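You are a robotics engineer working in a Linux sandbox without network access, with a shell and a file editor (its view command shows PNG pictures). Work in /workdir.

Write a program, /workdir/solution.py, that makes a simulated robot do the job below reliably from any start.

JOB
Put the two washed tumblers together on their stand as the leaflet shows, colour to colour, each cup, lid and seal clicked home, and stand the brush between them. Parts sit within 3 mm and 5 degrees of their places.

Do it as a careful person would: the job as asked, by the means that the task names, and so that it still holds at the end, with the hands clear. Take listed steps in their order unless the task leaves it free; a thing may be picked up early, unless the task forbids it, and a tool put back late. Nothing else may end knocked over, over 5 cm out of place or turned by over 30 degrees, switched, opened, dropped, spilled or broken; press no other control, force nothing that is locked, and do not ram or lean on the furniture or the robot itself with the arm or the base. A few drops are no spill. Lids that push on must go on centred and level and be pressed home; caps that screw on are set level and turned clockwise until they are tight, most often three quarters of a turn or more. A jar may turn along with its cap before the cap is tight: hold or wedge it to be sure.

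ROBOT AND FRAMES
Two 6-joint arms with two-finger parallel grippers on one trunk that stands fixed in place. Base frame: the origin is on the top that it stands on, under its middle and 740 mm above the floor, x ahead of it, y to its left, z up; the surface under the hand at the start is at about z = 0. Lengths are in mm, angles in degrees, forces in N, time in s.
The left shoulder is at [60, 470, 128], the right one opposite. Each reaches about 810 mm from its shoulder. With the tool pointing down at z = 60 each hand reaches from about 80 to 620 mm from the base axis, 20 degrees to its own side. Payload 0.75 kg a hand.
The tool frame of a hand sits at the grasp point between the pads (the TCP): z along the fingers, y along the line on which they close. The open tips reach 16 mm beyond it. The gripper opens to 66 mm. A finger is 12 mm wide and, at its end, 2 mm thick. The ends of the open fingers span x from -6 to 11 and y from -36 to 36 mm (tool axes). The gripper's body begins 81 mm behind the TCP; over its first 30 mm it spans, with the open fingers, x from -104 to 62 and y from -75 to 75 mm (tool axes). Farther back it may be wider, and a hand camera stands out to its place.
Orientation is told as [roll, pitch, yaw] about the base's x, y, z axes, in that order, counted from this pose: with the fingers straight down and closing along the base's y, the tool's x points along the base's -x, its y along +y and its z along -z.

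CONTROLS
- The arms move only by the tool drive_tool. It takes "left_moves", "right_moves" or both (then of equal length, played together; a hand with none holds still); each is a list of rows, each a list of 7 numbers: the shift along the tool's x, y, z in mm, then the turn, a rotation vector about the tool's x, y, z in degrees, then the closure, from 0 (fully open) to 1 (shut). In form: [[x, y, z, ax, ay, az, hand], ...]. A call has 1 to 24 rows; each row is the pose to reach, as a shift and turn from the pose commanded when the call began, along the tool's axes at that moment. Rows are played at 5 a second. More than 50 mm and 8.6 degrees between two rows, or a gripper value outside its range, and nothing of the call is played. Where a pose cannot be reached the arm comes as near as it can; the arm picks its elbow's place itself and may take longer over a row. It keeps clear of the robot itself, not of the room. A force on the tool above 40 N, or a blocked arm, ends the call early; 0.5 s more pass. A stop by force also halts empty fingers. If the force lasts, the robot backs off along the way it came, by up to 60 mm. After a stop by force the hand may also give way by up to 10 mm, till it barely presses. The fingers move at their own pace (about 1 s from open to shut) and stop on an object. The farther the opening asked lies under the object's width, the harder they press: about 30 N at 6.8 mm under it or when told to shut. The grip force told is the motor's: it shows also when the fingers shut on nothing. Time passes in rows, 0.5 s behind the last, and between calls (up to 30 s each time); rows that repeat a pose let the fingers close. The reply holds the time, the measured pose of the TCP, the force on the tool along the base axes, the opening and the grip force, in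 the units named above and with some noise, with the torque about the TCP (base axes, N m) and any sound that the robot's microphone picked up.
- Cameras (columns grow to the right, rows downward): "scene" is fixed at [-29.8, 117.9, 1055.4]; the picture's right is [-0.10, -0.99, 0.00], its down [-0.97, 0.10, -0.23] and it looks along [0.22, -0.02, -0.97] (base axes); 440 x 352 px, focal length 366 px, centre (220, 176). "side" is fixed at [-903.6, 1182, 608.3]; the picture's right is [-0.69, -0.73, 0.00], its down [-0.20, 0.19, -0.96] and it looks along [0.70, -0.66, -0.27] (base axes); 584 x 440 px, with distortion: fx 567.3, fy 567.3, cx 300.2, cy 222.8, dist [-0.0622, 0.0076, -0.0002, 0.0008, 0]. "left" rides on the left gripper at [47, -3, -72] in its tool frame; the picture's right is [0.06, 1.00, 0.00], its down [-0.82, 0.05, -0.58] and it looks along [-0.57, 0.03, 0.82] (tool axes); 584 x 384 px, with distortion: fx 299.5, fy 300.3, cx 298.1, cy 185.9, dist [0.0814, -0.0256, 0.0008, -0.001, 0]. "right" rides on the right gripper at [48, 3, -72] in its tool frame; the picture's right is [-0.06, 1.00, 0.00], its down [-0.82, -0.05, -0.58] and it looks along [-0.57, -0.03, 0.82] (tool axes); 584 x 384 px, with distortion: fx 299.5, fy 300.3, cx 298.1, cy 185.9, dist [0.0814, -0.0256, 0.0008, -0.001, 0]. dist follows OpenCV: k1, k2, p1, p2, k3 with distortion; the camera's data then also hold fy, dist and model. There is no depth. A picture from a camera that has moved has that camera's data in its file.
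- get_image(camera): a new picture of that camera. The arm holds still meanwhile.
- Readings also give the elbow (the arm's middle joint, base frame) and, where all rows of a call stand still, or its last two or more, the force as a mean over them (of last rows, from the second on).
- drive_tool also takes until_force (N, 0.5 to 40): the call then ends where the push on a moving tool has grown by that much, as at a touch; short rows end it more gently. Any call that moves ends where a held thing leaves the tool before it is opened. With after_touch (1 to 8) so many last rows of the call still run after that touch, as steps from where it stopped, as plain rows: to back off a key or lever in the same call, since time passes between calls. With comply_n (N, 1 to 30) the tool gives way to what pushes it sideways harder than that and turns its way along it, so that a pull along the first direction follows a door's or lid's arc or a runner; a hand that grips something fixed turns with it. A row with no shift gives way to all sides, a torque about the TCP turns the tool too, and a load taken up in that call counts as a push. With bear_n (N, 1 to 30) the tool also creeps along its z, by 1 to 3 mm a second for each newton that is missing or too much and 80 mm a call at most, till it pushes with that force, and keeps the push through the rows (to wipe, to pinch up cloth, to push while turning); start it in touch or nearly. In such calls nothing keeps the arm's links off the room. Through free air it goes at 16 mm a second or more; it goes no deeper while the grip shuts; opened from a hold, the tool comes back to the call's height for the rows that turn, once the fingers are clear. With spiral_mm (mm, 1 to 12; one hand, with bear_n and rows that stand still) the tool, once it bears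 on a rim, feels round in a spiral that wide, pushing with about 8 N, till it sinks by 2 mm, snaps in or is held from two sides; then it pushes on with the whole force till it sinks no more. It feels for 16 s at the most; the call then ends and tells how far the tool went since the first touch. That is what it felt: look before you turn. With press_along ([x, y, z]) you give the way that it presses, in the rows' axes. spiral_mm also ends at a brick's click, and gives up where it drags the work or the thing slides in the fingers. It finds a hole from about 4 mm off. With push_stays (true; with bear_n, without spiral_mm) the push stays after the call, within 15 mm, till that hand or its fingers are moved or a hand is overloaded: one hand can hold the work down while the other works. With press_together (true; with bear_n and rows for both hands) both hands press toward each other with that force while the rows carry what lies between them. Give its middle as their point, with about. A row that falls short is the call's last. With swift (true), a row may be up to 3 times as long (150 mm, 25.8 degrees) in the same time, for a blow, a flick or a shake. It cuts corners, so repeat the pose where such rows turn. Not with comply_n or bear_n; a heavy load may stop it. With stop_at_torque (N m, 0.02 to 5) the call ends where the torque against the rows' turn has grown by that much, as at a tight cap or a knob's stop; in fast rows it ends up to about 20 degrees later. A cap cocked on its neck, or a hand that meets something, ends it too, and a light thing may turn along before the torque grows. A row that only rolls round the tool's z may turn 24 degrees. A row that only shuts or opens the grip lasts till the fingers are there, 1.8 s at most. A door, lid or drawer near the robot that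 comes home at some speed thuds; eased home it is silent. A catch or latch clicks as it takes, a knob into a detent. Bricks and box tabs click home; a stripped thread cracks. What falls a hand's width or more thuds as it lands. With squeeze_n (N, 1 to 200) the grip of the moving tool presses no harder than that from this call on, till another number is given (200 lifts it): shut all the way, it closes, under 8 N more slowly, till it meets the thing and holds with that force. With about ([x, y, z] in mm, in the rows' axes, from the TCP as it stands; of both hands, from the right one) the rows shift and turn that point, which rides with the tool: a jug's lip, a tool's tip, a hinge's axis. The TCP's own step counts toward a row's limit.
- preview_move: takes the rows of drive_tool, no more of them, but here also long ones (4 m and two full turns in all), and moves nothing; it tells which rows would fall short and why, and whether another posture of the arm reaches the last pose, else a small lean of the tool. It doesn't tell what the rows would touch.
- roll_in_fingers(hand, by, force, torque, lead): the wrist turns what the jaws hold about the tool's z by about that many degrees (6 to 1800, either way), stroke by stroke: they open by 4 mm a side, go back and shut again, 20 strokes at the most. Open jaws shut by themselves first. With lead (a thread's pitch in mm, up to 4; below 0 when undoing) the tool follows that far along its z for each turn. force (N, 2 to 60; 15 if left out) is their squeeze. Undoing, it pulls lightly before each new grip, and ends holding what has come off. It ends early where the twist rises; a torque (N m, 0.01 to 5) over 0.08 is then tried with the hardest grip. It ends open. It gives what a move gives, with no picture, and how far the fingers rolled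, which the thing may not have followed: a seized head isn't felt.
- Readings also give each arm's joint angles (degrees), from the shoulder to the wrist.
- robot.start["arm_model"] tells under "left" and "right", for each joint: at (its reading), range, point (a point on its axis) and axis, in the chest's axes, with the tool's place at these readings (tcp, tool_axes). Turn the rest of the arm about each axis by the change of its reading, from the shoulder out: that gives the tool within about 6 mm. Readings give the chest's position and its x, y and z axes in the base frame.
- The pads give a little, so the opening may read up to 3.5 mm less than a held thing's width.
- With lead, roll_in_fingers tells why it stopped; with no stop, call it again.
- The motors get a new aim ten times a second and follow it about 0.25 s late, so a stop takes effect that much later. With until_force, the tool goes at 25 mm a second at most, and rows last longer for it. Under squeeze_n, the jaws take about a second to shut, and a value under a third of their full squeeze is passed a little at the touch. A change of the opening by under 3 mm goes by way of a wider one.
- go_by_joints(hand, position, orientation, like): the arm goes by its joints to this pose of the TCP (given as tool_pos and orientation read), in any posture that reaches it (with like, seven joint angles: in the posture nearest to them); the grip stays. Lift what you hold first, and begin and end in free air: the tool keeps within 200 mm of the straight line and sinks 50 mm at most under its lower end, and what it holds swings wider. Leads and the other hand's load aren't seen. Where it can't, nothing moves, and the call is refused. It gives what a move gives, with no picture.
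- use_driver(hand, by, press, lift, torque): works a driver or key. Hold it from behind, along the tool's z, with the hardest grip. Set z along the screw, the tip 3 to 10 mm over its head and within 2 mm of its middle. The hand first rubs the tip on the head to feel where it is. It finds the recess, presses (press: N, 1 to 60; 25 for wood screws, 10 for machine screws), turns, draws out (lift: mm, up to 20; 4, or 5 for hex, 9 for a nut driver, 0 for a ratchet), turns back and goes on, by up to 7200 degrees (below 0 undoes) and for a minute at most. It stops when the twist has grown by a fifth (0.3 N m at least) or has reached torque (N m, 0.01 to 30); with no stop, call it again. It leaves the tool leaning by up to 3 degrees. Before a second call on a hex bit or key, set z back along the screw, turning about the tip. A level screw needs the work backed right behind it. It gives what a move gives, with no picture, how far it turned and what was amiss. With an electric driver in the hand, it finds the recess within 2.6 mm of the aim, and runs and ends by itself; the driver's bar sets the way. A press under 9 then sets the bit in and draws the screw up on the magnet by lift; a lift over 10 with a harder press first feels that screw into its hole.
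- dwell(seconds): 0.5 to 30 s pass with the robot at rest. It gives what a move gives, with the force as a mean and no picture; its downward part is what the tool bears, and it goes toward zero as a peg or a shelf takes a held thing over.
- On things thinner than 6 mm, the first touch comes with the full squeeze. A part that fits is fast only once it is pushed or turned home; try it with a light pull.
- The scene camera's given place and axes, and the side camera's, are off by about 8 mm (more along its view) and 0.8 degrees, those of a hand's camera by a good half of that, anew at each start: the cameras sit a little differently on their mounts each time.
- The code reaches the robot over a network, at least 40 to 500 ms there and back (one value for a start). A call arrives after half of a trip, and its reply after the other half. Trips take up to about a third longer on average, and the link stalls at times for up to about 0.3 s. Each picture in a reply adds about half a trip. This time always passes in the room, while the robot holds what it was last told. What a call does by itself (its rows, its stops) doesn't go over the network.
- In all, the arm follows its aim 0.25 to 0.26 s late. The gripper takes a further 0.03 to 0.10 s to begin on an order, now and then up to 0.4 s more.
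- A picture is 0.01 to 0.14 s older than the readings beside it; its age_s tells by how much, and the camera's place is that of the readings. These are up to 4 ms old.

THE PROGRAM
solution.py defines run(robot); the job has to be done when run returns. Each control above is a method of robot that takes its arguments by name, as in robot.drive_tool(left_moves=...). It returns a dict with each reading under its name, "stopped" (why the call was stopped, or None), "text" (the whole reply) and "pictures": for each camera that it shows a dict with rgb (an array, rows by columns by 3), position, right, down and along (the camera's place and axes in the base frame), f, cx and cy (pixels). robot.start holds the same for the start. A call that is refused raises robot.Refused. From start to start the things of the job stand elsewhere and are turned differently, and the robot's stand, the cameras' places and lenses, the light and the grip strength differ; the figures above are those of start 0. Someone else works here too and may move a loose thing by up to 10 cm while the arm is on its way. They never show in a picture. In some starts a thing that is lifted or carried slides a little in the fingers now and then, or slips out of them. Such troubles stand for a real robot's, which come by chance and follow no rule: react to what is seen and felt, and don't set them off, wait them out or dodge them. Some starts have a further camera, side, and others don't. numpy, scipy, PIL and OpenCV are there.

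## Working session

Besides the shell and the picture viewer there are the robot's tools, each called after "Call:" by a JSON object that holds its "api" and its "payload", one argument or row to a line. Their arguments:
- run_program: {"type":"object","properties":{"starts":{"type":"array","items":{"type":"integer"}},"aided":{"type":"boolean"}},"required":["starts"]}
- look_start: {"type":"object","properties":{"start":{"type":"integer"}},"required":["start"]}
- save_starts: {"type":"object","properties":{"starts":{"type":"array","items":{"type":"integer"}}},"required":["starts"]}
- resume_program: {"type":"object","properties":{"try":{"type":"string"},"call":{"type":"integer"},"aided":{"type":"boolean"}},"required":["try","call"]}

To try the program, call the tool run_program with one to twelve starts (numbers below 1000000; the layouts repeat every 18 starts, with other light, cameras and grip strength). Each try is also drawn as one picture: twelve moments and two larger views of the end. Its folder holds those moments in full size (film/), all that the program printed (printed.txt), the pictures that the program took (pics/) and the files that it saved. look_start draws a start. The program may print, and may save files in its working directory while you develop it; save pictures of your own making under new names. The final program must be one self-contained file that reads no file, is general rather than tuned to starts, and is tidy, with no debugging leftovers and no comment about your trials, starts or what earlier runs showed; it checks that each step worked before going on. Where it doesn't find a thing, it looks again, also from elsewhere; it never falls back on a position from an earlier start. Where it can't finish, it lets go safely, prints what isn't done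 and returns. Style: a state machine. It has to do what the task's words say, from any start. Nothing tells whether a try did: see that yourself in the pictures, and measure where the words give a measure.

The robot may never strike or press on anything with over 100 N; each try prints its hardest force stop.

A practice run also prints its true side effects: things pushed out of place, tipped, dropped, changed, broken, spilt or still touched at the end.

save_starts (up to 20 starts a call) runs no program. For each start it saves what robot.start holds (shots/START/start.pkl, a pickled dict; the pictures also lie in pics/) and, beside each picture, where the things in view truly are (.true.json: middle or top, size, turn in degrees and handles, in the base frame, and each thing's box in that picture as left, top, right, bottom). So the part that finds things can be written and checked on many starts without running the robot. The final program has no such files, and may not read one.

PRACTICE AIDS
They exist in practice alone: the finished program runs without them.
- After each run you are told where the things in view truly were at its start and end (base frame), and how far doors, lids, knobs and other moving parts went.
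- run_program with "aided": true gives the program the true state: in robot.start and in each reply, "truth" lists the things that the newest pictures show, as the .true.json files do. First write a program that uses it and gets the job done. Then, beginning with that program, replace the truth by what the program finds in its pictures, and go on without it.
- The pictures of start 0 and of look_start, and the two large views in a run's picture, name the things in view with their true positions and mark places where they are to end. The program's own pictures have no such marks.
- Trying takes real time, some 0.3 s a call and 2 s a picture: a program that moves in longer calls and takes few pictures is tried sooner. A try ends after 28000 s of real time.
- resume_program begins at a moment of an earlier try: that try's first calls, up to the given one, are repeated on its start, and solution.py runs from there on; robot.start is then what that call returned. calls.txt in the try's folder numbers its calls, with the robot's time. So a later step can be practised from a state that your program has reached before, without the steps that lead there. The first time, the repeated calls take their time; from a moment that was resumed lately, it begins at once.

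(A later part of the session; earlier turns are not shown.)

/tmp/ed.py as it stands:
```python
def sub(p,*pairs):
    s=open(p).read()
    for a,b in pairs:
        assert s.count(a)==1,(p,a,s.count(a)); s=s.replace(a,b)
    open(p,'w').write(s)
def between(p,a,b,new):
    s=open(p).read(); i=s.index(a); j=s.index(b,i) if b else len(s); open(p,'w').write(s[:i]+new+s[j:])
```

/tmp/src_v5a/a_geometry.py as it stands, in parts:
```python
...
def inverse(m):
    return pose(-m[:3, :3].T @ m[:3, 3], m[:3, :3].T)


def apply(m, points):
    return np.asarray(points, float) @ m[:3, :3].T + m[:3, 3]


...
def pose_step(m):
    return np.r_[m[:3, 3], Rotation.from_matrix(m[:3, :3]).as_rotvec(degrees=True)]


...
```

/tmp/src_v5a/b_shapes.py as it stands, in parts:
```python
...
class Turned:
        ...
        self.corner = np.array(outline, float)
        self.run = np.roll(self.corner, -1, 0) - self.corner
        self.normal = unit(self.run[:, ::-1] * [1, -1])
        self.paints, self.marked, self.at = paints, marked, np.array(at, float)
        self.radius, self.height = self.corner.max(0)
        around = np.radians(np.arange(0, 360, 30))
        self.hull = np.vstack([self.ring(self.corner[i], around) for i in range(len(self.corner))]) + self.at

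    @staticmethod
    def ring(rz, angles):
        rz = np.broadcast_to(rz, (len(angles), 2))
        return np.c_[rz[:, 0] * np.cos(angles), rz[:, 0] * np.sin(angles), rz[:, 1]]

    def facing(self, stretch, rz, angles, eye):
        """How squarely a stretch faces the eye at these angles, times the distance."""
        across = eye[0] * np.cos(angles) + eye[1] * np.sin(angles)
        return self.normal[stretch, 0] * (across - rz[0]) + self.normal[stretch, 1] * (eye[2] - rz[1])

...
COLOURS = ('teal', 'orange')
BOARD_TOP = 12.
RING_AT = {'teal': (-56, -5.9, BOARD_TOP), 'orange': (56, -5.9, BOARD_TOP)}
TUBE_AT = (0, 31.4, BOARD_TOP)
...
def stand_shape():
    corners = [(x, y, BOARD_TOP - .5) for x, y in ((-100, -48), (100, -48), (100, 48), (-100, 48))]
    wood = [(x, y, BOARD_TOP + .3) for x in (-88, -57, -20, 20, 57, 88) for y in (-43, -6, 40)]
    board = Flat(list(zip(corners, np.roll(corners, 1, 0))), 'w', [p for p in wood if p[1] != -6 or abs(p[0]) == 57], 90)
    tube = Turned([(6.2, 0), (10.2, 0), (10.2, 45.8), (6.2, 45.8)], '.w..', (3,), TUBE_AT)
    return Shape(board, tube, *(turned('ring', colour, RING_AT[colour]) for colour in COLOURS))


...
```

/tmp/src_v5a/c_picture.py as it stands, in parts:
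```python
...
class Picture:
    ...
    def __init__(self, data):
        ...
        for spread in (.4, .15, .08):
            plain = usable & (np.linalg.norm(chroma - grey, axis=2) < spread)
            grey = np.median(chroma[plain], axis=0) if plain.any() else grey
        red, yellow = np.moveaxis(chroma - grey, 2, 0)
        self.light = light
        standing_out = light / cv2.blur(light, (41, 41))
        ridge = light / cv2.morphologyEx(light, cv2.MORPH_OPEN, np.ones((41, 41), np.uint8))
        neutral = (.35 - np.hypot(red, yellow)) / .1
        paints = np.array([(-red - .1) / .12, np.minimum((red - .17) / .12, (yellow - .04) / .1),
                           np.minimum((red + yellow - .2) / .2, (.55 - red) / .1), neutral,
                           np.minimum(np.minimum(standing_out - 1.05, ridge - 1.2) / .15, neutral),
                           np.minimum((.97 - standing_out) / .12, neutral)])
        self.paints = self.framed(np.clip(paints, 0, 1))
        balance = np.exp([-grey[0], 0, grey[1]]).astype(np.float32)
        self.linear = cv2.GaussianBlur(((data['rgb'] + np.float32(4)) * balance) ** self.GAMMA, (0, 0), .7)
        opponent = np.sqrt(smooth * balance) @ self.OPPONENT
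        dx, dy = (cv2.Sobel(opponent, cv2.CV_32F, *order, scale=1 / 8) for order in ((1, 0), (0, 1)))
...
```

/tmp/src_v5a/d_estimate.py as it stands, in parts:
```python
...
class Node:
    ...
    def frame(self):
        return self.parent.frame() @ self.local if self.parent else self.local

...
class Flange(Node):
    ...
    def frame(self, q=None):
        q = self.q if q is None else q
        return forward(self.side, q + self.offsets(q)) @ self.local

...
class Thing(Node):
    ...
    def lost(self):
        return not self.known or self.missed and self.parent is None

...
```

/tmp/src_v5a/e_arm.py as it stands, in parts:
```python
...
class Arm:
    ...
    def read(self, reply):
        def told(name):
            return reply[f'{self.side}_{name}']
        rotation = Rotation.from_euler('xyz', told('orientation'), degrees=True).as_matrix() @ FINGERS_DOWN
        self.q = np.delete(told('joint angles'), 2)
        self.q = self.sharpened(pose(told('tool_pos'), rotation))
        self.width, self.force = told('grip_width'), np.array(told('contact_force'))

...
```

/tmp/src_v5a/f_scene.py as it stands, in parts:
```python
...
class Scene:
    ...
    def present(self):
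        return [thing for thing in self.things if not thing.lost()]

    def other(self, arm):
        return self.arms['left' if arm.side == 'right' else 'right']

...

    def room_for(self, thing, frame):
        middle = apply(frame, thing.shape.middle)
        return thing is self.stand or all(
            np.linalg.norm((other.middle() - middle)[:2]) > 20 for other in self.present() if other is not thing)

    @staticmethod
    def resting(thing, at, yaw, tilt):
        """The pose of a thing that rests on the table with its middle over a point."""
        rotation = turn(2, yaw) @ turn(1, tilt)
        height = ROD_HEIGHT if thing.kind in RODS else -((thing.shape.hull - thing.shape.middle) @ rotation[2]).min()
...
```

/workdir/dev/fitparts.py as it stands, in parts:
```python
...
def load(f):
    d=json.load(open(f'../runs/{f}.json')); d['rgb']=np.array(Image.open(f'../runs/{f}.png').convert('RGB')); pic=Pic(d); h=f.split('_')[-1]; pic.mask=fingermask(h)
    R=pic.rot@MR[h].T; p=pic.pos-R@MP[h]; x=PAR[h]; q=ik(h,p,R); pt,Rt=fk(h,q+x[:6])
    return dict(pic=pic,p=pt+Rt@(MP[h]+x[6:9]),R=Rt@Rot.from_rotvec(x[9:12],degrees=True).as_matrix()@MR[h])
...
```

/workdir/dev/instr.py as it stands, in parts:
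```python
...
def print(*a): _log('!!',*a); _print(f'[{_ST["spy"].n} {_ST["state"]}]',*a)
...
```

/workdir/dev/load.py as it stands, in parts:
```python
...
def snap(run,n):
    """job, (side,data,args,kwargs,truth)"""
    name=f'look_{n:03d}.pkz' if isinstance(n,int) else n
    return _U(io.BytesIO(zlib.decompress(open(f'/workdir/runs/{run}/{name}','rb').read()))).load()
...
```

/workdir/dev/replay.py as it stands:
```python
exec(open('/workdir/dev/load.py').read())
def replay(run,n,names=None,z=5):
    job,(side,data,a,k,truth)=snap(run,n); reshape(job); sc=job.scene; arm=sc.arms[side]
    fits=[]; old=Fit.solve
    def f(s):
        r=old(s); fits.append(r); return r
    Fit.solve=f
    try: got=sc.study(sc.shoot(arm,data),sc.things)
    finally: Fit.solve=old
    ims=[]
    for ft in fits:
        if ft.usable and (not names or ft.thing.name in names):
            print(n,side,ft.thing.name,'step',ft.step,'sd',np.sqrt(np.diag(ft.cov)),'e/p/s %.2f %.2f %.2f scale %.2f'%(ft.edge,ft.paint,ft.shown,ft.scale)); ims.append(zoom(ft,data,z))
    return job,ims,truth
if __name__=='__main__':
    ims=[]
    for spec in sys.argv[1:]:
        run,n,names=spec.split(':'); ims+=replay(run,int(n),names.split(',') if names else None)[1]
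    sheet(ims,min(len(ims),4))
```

View /tmp/m.png

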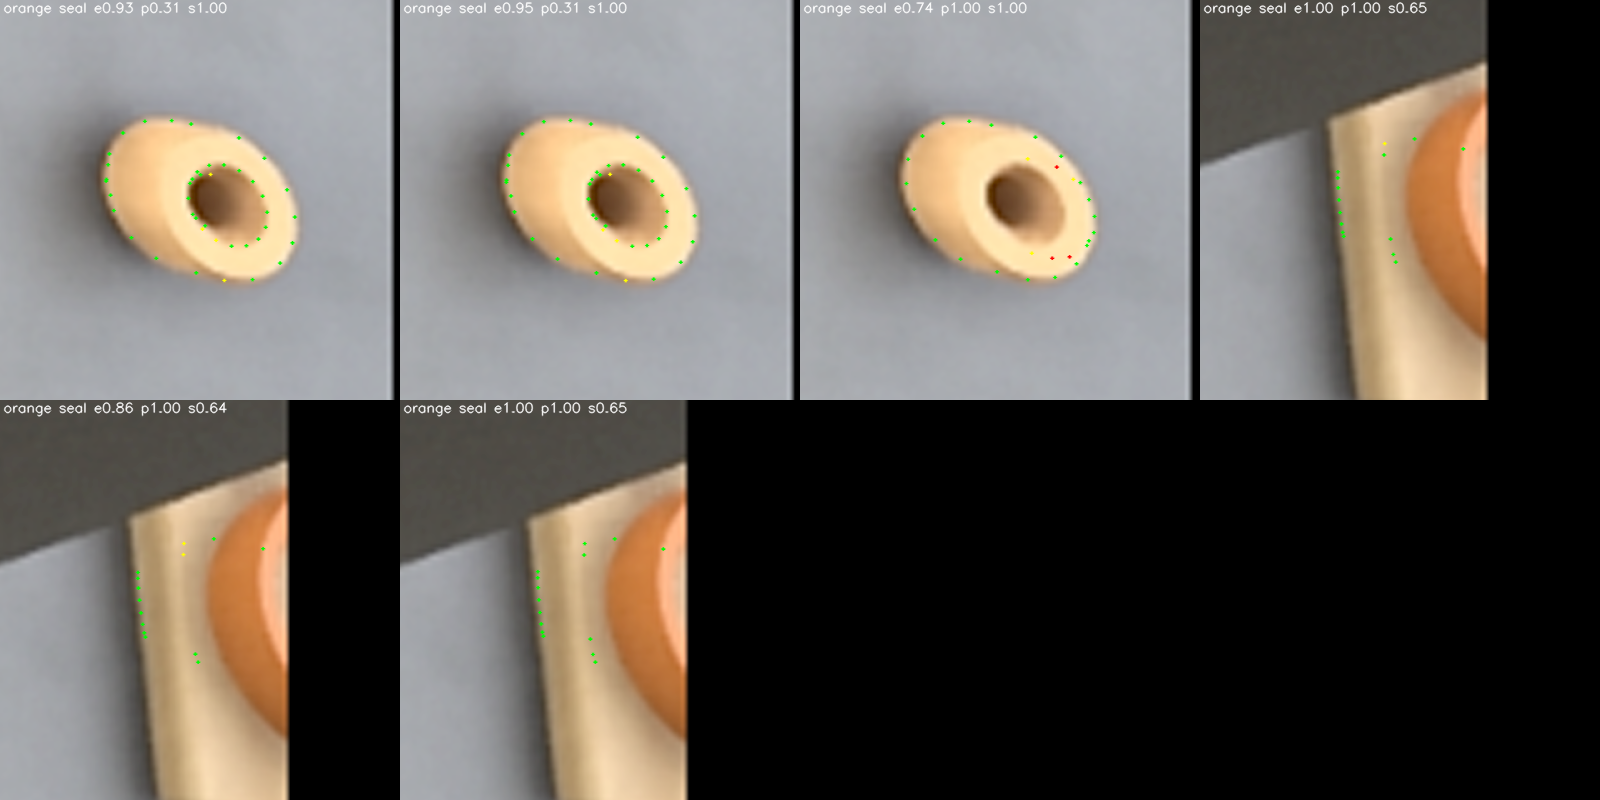

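```bash
cd /workdir; export OMP_NUM_THREADS=1; cat > /tmp/e.py <<'EOF'
exec(open('dev/ed.py').read())
sub('src/c_picture.py',
("""        paints = np.array([(-red - .1) / .12,""","""        washed_out = (smooth.max(2) > 252) & (smooth.min(2) < 235)
        red = red * (1 + 1.5 * washed_out)
        paints = np.array([(-red - .1) / .12,"""))
between('src/f_scene.py',"    def room_for(self","    @staticmethod\n    def resting",'''    def room_for(self, thing, frame):
        middle = apply(frame, thing.shape.middle)
        if thing is self.stand:
            return True
        if not self.stand.lost() and (np.abs(apply(inverse(self.stand.frame()), middle)[:2]) < BOARD).all():
            return False
        return all(np.linalg.norm((other.middle() - middle)[:2]) > 20 for other in self.present() if other is not thing)

''')
sub('src/b_shapes.py',("BOARD_TOP = 12.\n","BOARD, BOARD_TOP = np.array([100., 48.]), 12.      # half the board's length and width, and its height\n"),
("corners = [(x, y, BOARD_TOP - .5) for x, y in ((-100, -48), (100, -48), (100, 48), (-100, 48))]","corners = [(*BOARD * side, BOARD_TOP - .5) for side in ((-1, -1), (1, -1), (1, 1), (-1, 1))]"))
EOF
python /tmp/e.py; python dev/replay.py 023_start39:93:"orange seal" 023_start25:62:"orange seal" | cut -c1-170; python dev/sounds.py runs/023_start33; awk '/aim orange seal/{f=1} f' runs/023_start33/log.txt | cut -c1-150 | awk '/teal straw/{exit} 1' | tail -60
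```

```text
93 right orange seal step [ 0.4   0.13  0.3  -0.   -0.02  1.01] sd [0.96 1.08 0.95 0.22 0.21 6.03] e/p/s 0.93 1.00 1.00 scale 0.97
62 right orange seal step [0. 0. 0. 0. 0. 0.] sd [0.97 0.85 0.66 0.24 0.26 5.12] e/p/s 0.00 0.00 1.00 scale 2.30
62 right orange seal step [-27.53 -25.75   0.13  -0.     0.01  -0.03] sd [8.06 8.04 0.72 0.26 0.28 7.15] e/p/s 0.03 0.06 0.79 scale 2.30
62 right orange seal step [ 0.18  0.06 -0.01  0.58  0.03 -0.01] sd [0.71 3.72 3.75 1.81 0.25 0.22] e/p/s 0.56 1.00 0.62 scale 2.75
62 right orange seal step [ 0.02 -2.24 -0.18 -0.44  0.02 -0.  ] sd [0.7  3.72 3.75 1.81 0.24 0.23] e/p/s 0.58 1.00 0.53 scale 2.83
62 right orange seal step [-0.02 -0.11 -0.03 -0.07  0.   -0.  ] sd [0.7  3.72 3.75 1.81 0.24 0.23] e/p/s 0.56 1.00 0.57 scale 2.83
023_start33 ins:ocup=S(8) ins:olid=SP(12) gra:ocup=S(6) ins:osea=P(9) gra:ocup=S(4)
    look 193 right 0.1s ostr:MISS[-9,-41,-8]
      #583 t941 r z209.6 F[-0.7, 0.0, 0.8] w6.3 true [314, -126, 140] t8 rel [0, -4, 41]  
      #584 t942 r z207.7 F[-1.0, -0.2, 1.3] w6.3 true [314, -126, 138] t8 rel [0, -4, 39]  
      #585 t943 r z218.0 F[-0.2, 0.2, -2.2] w6.3 true [315, -126, 148] t8 rel [1, -4, 49]  
      #586 t944 r z213.6 F[0.0, 0.2, 6.6] w6.3 true [314, -123, 144] t7 rel [0, -1, 45]  
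      #587 t946 r z213.5 F[-0.4, -0.1, 7.6] w6.3 true [314, -124, 144] t7 rel [0, -2, 45]  
  [587 t946] insert brush est [ 1.02  1.92 53.03] axis [-0.39 -0.69] true [0, -2, 45]
      #588 t946 r z213.5 F[0.1, 1.0, 8.6] w6.3 true [314, -125, 144] t7 rel [0, -3, 45]  
      #589 t947 r z213.5 F[-0.6, 1.6, 11.2] w6.3 true [313, -125, 144] t7 rel [-1, -3, 45]  
      #590 t948 r z213.3 F[-0.1, 1.4, 14.5] w6.3 true [313, -124, 144] t7 rel [-1, -2, 45]  
!! insert (brush): it does not go in
  [590 t948] recover brush 
  [590 t948] withdraw brush 
  [591 t949] carry brush 
  [592 t950] aim brush 
    look 194 left 0.5s sta:73[1,-4,6] tboo:59[0,-4,0] oboo:67[1,-5,0] ocup:86[1,-5,0] olid:63[1,-5,1] ostr:MISS[-9,-41,-8] bru:82[0,0,9]
    look 195 right 0.2s ostr:MISS[-9,-41,-8]
      #595 t953 r z214.0 F[-0.6, 0.4, 0.5] w6.3 true [314, -125, 144] t7 rel [0, -3, 45]  
    look 196 left 0.5s sta:69[1,-4,6] tboo:65[0,-4,0] oboo:67[1,-5,0] ocup:88[1,-5,0] olid:66[1,-5,1] ostr:MISS[-9,-41,-8] bru:93[1,-3,0]
    look 197 right 0.1s ostr:MISS[-9,-41,-8]
      #598 t955 r z218.3 F[0.3, -0.7, -1.8] w6.3 true [314, -124, 148] t4 rel [0, -2, 49]  
  [598 t955] insert brush est [ 0.05  0.25 48.96] axis [ 0.1  -0.11] true [0, -2, 49]
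      #599 t956 r z214.4 F[0.5, 0.5, 1.7] w6.3 true [314, -124, 144] t3 rel [0, -2, 45]  
      #600 t957 r z214.2 F[-0.9, -0.1, 5.3] w6.3 true [313, -124, 144] t3 rel [-1, -2, 45]  
      #601 t958 r z214.0 F[-0.3, 0.2, 8.5] w6.3 true [313, -124, 144] t3 rel [-1, -2, 45]  
      #602 t959 r z214.0 F[-0.1, 0.1, 10.9] w6.3 true [313, -124, 144] t3 rel [-1, -2, 45]  
!! insert (brush): it does not go in
  [602 t959] recover brush 
  [602 t959] withdraw brush 
  [603 t960] carry brush 
  [604 t961] aim brush 
    look 198 left 0.4s sta:74[1,-4,6] tboo:62[0,-4,0] oboo:71[1,-5,0] ocup:90[1,-5,0] olid:64[1,-5,1] ostr:MISS[-9,-41,-8] bru:93[1,-6,-1]
    look 199 right 0.2s ostr:MISS[-9,-41,-8]
      #607 t963 r z226.1 F[0.6, -1.2, 0.6] w6.3 true [313, -120, 156] t2 rel [-1, 2, 57]  
    look 200 left 0.5s sta:70[1,-4,6] tboo:59[0,-4,0] oboo:73[1,-5,0] ocup:88[1,-5,0] olid:64[1,-5,1] ostr:MISS[-9,-41,-8] bru:91[1,-6,0]
    look 201 right 0.1s ostr:MISS[-9,-41,-8]
      #610 t966 r z217.8 F[-0.6, 0.1, 0.3] w6.3 true [313, -121, 147] t2 rel [-1, 1, 48]  
  [610 t966] insert brush est [-0.67  0.03 48.55] axis [ 0.05 -0.05] true [-1, 1, 48]
      #611 t967 r z215.0 F[0.3, 0.7, 0.5] w6.3 true [313, -121, 144] t2 rel [-1, 1, 45]  
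      #612 t968 r z211.1 F[-0.1, 1.0, 1.1] w6.3 true [313, -121, 141] t2 rel [-1, 1, 42]  
      #613 t968 r z206.9 F[0.6, 0.8, 0.3] w6.3 true [313, -120, 136] t2 rel [-1, 2, 37]  
    look 202 left 0.5s sta:71[1,-4,6] tboo:63[0,-4,0] oboo:69[1,-5,0] ocup:86[1,-5,0] olid:69[1,-5,1] ostr:MISS[-9,-41,-8] bru:92[1,-6,0]
      #615 t970 r z176.8 F[0.5, 1.0, 0.0] w6.3 true [313, -120, 106] t2 rel [-1, 2, 7]  
      #616 t971 r z172.7 F[0.6, 0.3, 0.0] w6.3 true [313, -122, 102] t2 rel [-1, 0, 3]  
      #617 t972 r z170.0 F[0.0, 0.8, 3.6] w6.3 true [313, -121, 99] t2 rel [-1, 1, 0]  
      #618 t973 r z169.8 F[-0.4, -0.6, 7.9] w6.3 true [313, -121, 99] t2 rel [-1, 1, 0]  
      #619 t974 r z169.8 F[0.0, 0.0, 9.3] w6.3 true [313, -121, 99] t2 rel [-1, 1, 0]  
      #620 t974 r z169.7 F[0.6, -0.4, 10.1] w6.3 true [313, -121, 99] t2 rel [-1, 1, 0]  
  [620 t974] release brush est [0.97 0.77 0.39] axis [-1.19 -0.07] true [-1, 1, 0]
      #621 t976 r z170.0 F[-0.2, -1.1, -0.1] w6.3 true [313, -121, 99] t2  
      #622 t977 r z169.9 F[-0.7, -0.6, 0.1] w28.1 true [314, -123, 99] t0  
      #623 t978 r z213.6 F[0.1, 0.1, -1.4] w28.1 true [315, -124, 99] t0  
  [623 t978] check brush 
    look 203 left 0.4s sta:73[1,-4,6] tboo:63[0,-4,0] oboo:66[1,-5,0] ocup:88[1,-5,0] olid:69[1,-5,1] ostr:MISS[-9,-41,-8] bru:95[0,-3,0]
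    look 204 right 0.2s ostr:MISS[-9,-41,-8]
  [625 t978] choose brush true [1, -2, 0] home True doubted []
  [625 t978] inspect brush 
    look 205 left 0.5s sta:75[1,-4,6] tboo:63[0,-4,0] oboo:69[1,-5,0] ocup:88[1,-5,0] olid:66[1,-5,1] ostr:MISS[-9,-41,-8] bru:93[0,-3,0]
    look 206 right 1.7s sta:65[8,-2,6] tboo:60[0,2,0] olid:MISS[14,-7,1] osea:85[123,104,-124] ostr:MISS[-9,-41,-8] bru:76[14,3,1]
  [630 t991] finish brush 
```

```bash
cd /workdir; awk '/aim orange seal/{f=1} f' runs/023_start33/log.txt | cut -c1-150 | grep -v "^    look" | head -62
```

```text
  [412 t646] aim orange seal 
      #415 t650 r z174.8 F[1.8, 3.2, 1.2] w25.2 true [375, -93, 154] t22 rel [0, 0, 18]  
      #418 t652 r z167.2 F[0.4, -0.2, 1.4] w25.2 true [375, -91, 147] t22 rel [0, 2, 11]  
  [418 t652] insert orange seal est [-0.29 -0.38  9.37] axis [0.19 0.08] true [0, 2, 11]
      #419 t653 r z163.1 F[0.6, 0.5, 2.0] w25.2 true [376, -91, 143] t22 rel [1, 2, 7]  
      #420 t654 r z162.2 F[-0.9, -1.1, 4.8] w25.2 true [377, -90, 142] t23 rel [1, 2, 5]  
      #421 t655 r z161.9 F[-0.3, -0.6, 7.6] w25.2 true [377, -90, 142] t23 rel [1, 2, 5]  
      #422 t656 r z161.1 F[-1.6, -0.9, 9.3] w25.2 true [377, -90, 141] t23 rel [1, 2, 5]  POP
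      #423 t656 r z160.3 F[-1.0, -2.2, 12.9] w25.2 true [376, -91, 140] t22 rel [0, 1, 4]  
      #424 t657 r z160.2 F[-0.4, -1.4, 15.2] w25.2 true [376, -92, 140] t22 rel [0, 0, 4]  
      #425 t658 r z160.0 F[-1.8, -2.9, 15.9] w25.2 true [376, -92, 140] t22 rel [0, 0, 4]  
      #426 t659 r z159.8 F[-2.4, -2.5, 18.3] w25.2 true [376, -92, 140] t22 rel [0, 0, 4]  
      #427 t660 r z160.7 F[-0.3, -1.5, 10.6] w25.2 true [377, -90, 140] t21 rel [0, 1, 4]  
      #428 t661 r z160.5 F[0.1, -0.7, 12.9] w25.2 true [378, -90, 140] t21 rel [1, 1, 4]  
      #429 t662 r z160.1 F[-0.8, -0.5, 14.4] w25.2 true [377, -91, 140] t21 rel [0, 0, 4]  
      #430 t663 r z159.8 F[-2.3, -2.6, 14.2] w25.2 true [377, -92, 140] t21 rel [1, 0, 4]  
      #431 t663 r z159.6 F[-2.0, -2.6, 16.0] w25.2 true [376, -92, 140] t20 rel [0, 0, 4]  
      #432 t664 r z159.4 F[-1.3, -2.5, 18.9] w25.2 true [376, -92, 140] t20 rel [0, 0, 4]  
      #433 t665 r z159.2 F[-1.1, -0.5, 21.2] w25.2 true [376, -92, 139] t19 rel [0, 0, 3]  
  [433 t665] release orange seal est [ 1.08 -0.65  1.4 ] axis [-0.01 -0.16] true [0, 0, 3]
      #434 t666 r z159.6 F[0.0, -0.4, 3.4] w25.2 true [376, -92, 140] t19  
      #435 t668 r z159.7 F[0.3, 1.1, -0.1] w46.2 true [376, -92, 137] t0  
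      #436 t669 r z189.9 F[0.1, -0.4, -1.1] w46.2 true [376, -92, 137] t0  
  [436 t669] check orange seal 
!! check (orange seal): it does not show where it was let go
  [442 t674] recover orange seal 
  [442 t674] withdraw orange seal 
  [442 t674] choose orange seal 
  [442 t674] prepare orange cup 
  [443 t680] approach orange cup right lean 0 cost 1 spot None
  [445 t681] grasp orange cup 
      #446 t685 r z155.9 F[3.3, 2.7, 0.3] w65.9 true [376, -92, 69] t0  
      #447 t686 r z117.0 F[0.5, 0.3, 1.5] w65.9 true [376, -92, 69] t0  
      #448 t688 r z116.7 F[-0.3, -1.6, 4.4] w56.6 true [375, -92, 69] t1  SNAP
  [448 t688] tighten orange cup pad off [ 0.6  -0.47 -0.43]
      #449 t689 r z116.8 F[0.7, 2.4, 2.7] w56.6 true [375, -92, 69] t1  
      #450 t690 r z116.8 F[2.1, 1.5, 0.5] w65.9 true [375, -92, 69] t0  
      #451 t692 r z172.1 F[0.5, 0.3, -0.6] w65.9 true [375, -92, 69] t0  
  [451 t692] choose orange cup true [0, 0, 0] home True doubted []
  [451 t692] search orange seal 
  [459 t706] choose orange seal 
  [459 t706] prepare orange seal 
  [459 t706] approach orange seal right lean 70 cost 10 spot None
!! approach (orange seal): it is not where it was
  [462 t714] recover orange seal 
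  [462 t714] withdraw orange seal 
  [462 t714] choose orange seal 
  [462 t714] search orange seal 
  [473 t737] choose orange seal 
  [473 t737] search orange seal 
  [475 t742] choose orange seal 
  [475 t742] search orange seal 
  [482 t752] choose orange seal 
  [482 t752] prepare orange seal 
  [482 t752] approach orange seal right lean 70 cost 10 spot None
!! approach (orange seal): it is not where it was
  [485 t760] recover orange seal 
  [485 t760] withdraw orange seal 
  [485 t760] choose orange seal 
  [485 t760] search orange seal 
  [498 t791] choose orange seal 
  [498 t791] search orange seal 
```

```bash
cd /workdir; export OMP_NUM_THREADS=1; grep -B22 -A8 'aim orange seal' runs/023_start33/log.txt | cut -c1-190 | head -34; for r in runs/02[23]_*; do echo -n "$(basename $r): "; grep -A1 -E '\] insert' $r/log.txt | grep -oE ' t[0-9]+ rel' | awk '{printf "%s ", $1}'; echo; done
```

```text
  [394 t613] prepare orange cup 
  [395 t618] approach orange cup right lean 0 cost 1 spot None
    look 133 right 0.2s ocup:56[1,-5,0] olid:85[1,-5,1]
  [397 t619] grasp orange cup 
      #398 t620 r z155.7 F[0.0, -0.1, 1.6] w65.9 true [375, -93, 69] t0  
      #399 t622 r z116.9 F[1.1, 0.6, 1.1] w65.9 true [375, -93, 69] t0  
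      #400 t624 r z116.7 F[1.0, -0.3, 6.3] w56.6 true [374, -93, 69] t1  SNAP
  [400 t624] tighten orange cup pad off [ 0.16  0.71 -0.27]
      #401 t625 r z117.0 F[-0.2, -0.7, -0.5] w56.6 true [374, -93, 69] t1  
      #402 t626 r z117.2 F[-0.9, -1.3, -1.1] w65.9 true [375, -93, 69] t0  
      #403 t628 r z173.6 F[0.9, 0.1, -1.9] w65.9 true [375, -93, 69] t0  
  [403 t628] choose orange cup true [0, 0, 0] home True doubted []
  [403 t628] prepare orange seal 
  [403 t628] approach orange seal right lean 0 cost 3 spot None
    look 134 right 0.2s osea:88[-2,-4,0]
  [406 t633] grasp orange seal 
      #407 t634 r z41.2 F[-0.1, 1.4, 0.4] w45.9 true [242, -333, 10] t0  
      #408 t635 r z27.6 F[0.4, 0.4, 1.2] w45.9 true [242, -333, 10] t0  
      #409 t637 r z27.2 F[-0.2, 0.7, 4.0] w25.2 true [242, -332, 10] t1  
  [409 t637] lift orange seal pad off [-0.02  0.88 -0.04]
      #410 t638 r z64.0 F[-0.1, 0.5, -2.0] w25.2 true [244, -331, 46] t1  
  [410 t638] carry orange seal 
  [412 t646] aim orange seal 
    look 135 left 0.2s sta:64[1,-6,6] tboo:71[0,-5,1] oboo:59[1,-5,0] ocup:80[1,-5,0] olid:83[1,-5,1] osea:65[0,-8,-1] bru:83[-3,-11,-2]
    look 136 right 0.2s oboo:53[1,-6,0] olid:91[1,-6,1]
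      #415 t650 r z174.8 F[1.8, 3.2, 1.2] w25.2 true [375, -93, 154] t22 rel [0, 0, 18]  
    look 137 left 0.3s sta:64[1,-6,6] tboo:62[-1,-6,1] oboo:61[1,-6,0] ocup:80[1,-6,0] olid:82[1,-6,1] bru:96[-3,-11,-2]
    look 138 right 0.2s 
      #418 t652 r z167.2 F[0.4, -0.2, 1.4] w25.2 true [375, -91, 147] t22 rel [0, 2, 11]  
  [418 t652] insert orange seal est [-0.29 -0.38  9.37] axis [0.19 0.08] true [0, 2, 11]
      #419 t653 r z163.1 F[0.6, 0.5, 2.0] w25.2 true [376, -91, 143] t22 rel [1, 2, 7]  
022_start10: t1 t0 t1 t1 t0 t1 t0 t1 t0 t3 t3 t3 t1 t1 t0 
022_start11: t1 t0 t0 t0 t0 t0 t1 t0 t0 t0 t1 
022_start12: t1 t1 t1 t1 t1 t1 t1 t1 t0 t1 t1 t0 
022_start13: t0 t0 t1 t0 t1 t1 t0 t0 t0 t0 t1 
022_start14: t0 t0 t1 t0 t1 t0 t0 t0 t0 t1 t0 
022_start16: t0 t3 t0 t0 t1 t1 t1 t0 t0 t180 t1 
022_start17: t0 t1 t0 t0 t0 t0 t1 t0 t0 t1 t0 
022_start2: t2 t0 t0 t0 t1 t0 t0 t2 t0 t0 t1 
022_start6: t0 t1 t1 t0 t0 t0 t0 t2 t1 t0 t0 
022_start7: t1 t1 t0 t3 t0 t1 t1 t0 t1 t0 t180 t1 
022_start8: t1 t0 t1 t0 t0 t0 t2 t1 t1 t0 t0 t1 
022_start9: t1 t1 t0 t1 t0 t0 t1 t1 t1 t1 t1 
023_start18: t0 t1 t0 t0 t0 t0 t0 t1 t1 t0 t179 t1 
023_start19: t0 t0 t0 t0 t0 t1 t1 t1 t0 t0 t0 
023_start21: t0 t0 t1 t0 t1 t1 t0 t1 t1 t1 t0 
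023_start22: t0 t1 t0 t1 t0 t0 t1 t1 t2 t0 t0 t0 
023_start23: t0 t1 t0 t0 t1 t1 t0 t1 t0 t0 t0 
023_start25: t0 t1 t0 t0 t1 t0 t0 t1 t1 t179 t0 
023_start28: t1 t0 t0 t0 t0 t0 t1 t1 t0 t0 t1 
023_start33: t1 t2 t2 t0 t1 t1 t22 t6 t9 t7 t3 t2 
023_start35: t1 t1 t1 t0 t1 t1 t1 t0 t0 t90 t90 t0 t1 
023_start36: t1 t0 t0 t0 t1 t0 t1 t1 t1 t1 t0 
023_start37: t1 t1 t0 t0 t1 t1 t0 t3 t0 t1 t0 t0 t0 t90 t0 t1 t0 t0 t0 t90 t0 t1 t1 
023_start39: t0 t1 t0 t1 t0 t0 
```

```bash
cd /workdir; export OMP_NUM_THREADS=1; cat > dev/slides.py <<'EOF'
exec(open('/workdir/dev/load.py').read())
import re
for run in sys.argv[1:]:
    run=run.split('/')[-1]; L=open(f'runs/{run}/log.txt').read(); out=[]
    for m in re.finditer(r'\] lift ([\w ]+?) pad.*?\] aim .*?look (\d+).*?look (\d+).*?\] (insert|recover)',L,re.S):
        if '] recover' in m.group(0)[:-12]: continue
        last=int(re.findall(r'look (\d+)',m.group(0))[-1])
        a=snap(run,int(m.group(2)))[0]; b=snap(run,last+1)[0]
        if not b.arm.held: continue
        pa,pb=a.part,b.part; d=pose_step(inverse(pa.local@pa.pivot)@pb.local@pb.pivot)
        if np.abs(d[:3]).max()>2.2 or np.abs(d[3:]).max()>2.5: out.append(f'{m.group(1)}{d.round(1).tolist()}')
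    print(run,*out)
EOF
python dev/slides.py runs/022_* runs/023_*
```

```text
022_start10 brush[2.4, -0.2, 0.7, 0.3, -0.3, -0.5]
022_start11
022_start12
022_start13 orange straw[0.7, -0.0, 1.6, 0.1, -2.6, -0.1]
022_start14
022_start16 orange straw[-0.2, 0.2, 1.4, -0.5, -12.3, 0.4]
022_start17
022_start2 teal straw[-0.2, -0.0, 2.5, -0.0, 0.3, 0.1]
022_start6
022_start7
022_start8
022_start9 teal straw[-1.8, 0.0, 3.4, -0.0, -0.1, 0.1] orange straw[-1.0, 0.1, 2.3, -0.2, 0.2, 0.5] brush[-0.2, 0.1, 2.3, -0.6, -0.3, 0.9]
023_start18
023_start19
023_start21
023_start22
023_start23
023_start25
023_start28
023_start33 orange cup[2.8, -0.1, 6.0, -0.2, 0.4, 0.1]
023_start35
023_start36
023_start37 teal straw[1.3, -0.2, -1.7, -0.2, -2.9, 0.3]
023_start39 orange straw[-1.7, -0.2, 3.3, -0.0, 0.1, 0.1]
```

```bash
cd /workdir; export OMP_NUM_THREADS=1; python dev/replay.py 023_start33:135:"orange seal" 023_start33:136:"orange seal" 023_start33:137:"orange seal" 023_start33:138:"orange seal" | cut -c1-170
```

```text
135 left orange seal step [-0.96 -0.51  0.34 -0.24  0.45 -0.  ] sd [2.11 1.79 2.32 2.   2.42 1.19] e/p/s 0.95 0.55 0.38 scale 1.09
135 left orange seal step [-1.21 -0.8   0.21 -0.28  0.91 -0.  ] sd [4.29 3.48 4.63 5.78 7.03 3.23] e/p/s 0.95 0.55 0.38 scale 1.09
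136 right orange seal step [ 0.44  0.46  0.97  0.04 -1.84 -0.01] sd [1.22 1.64 2.   1.46 2.4  3.21] e/p/s 0.41 0.77 0.78 scale 2.76
136 right orange seal step [ 4.88  4.85 -5.96  3.29 -1.62 -0.04] sd [3.93 3.41 4.47 5.61 7.02 4.39] e/p/s 0.55 0.87 0.81 scale 2.76
137 left orange seal step [-0.73 -0.99 -2.94 -0.24  0.65  0.05] sd [1.26 1.83 1.98 1.46 2.39 3.23] e/p/s 0.62 0.80 0.53 scale 1.07
137 left orange seal step [-0.81 -0.83 -3.    0.04  1.16  0.01] sd [3.94 3.5  4.47 5.61 7.02 4.41] e/p/s 0.58 0.81 0.53 scale 1.07
138 right orange seal step [ 0.8   0.37  1.07 -0.41 -2.48 -0.01] sd [0.95 1.58 1.81 1.45 2.39 3.21] e/p/s 0.49 0.90 0.77 scale 2.78
138 right orange seal step [  2.68   3.14   2.16  10.61 -11.46  -0.06] sd [3.86 3.38 4.39 5.61 7.02 4.39] e/p/s 0.60 0.87 0.75 scale 2.78
```

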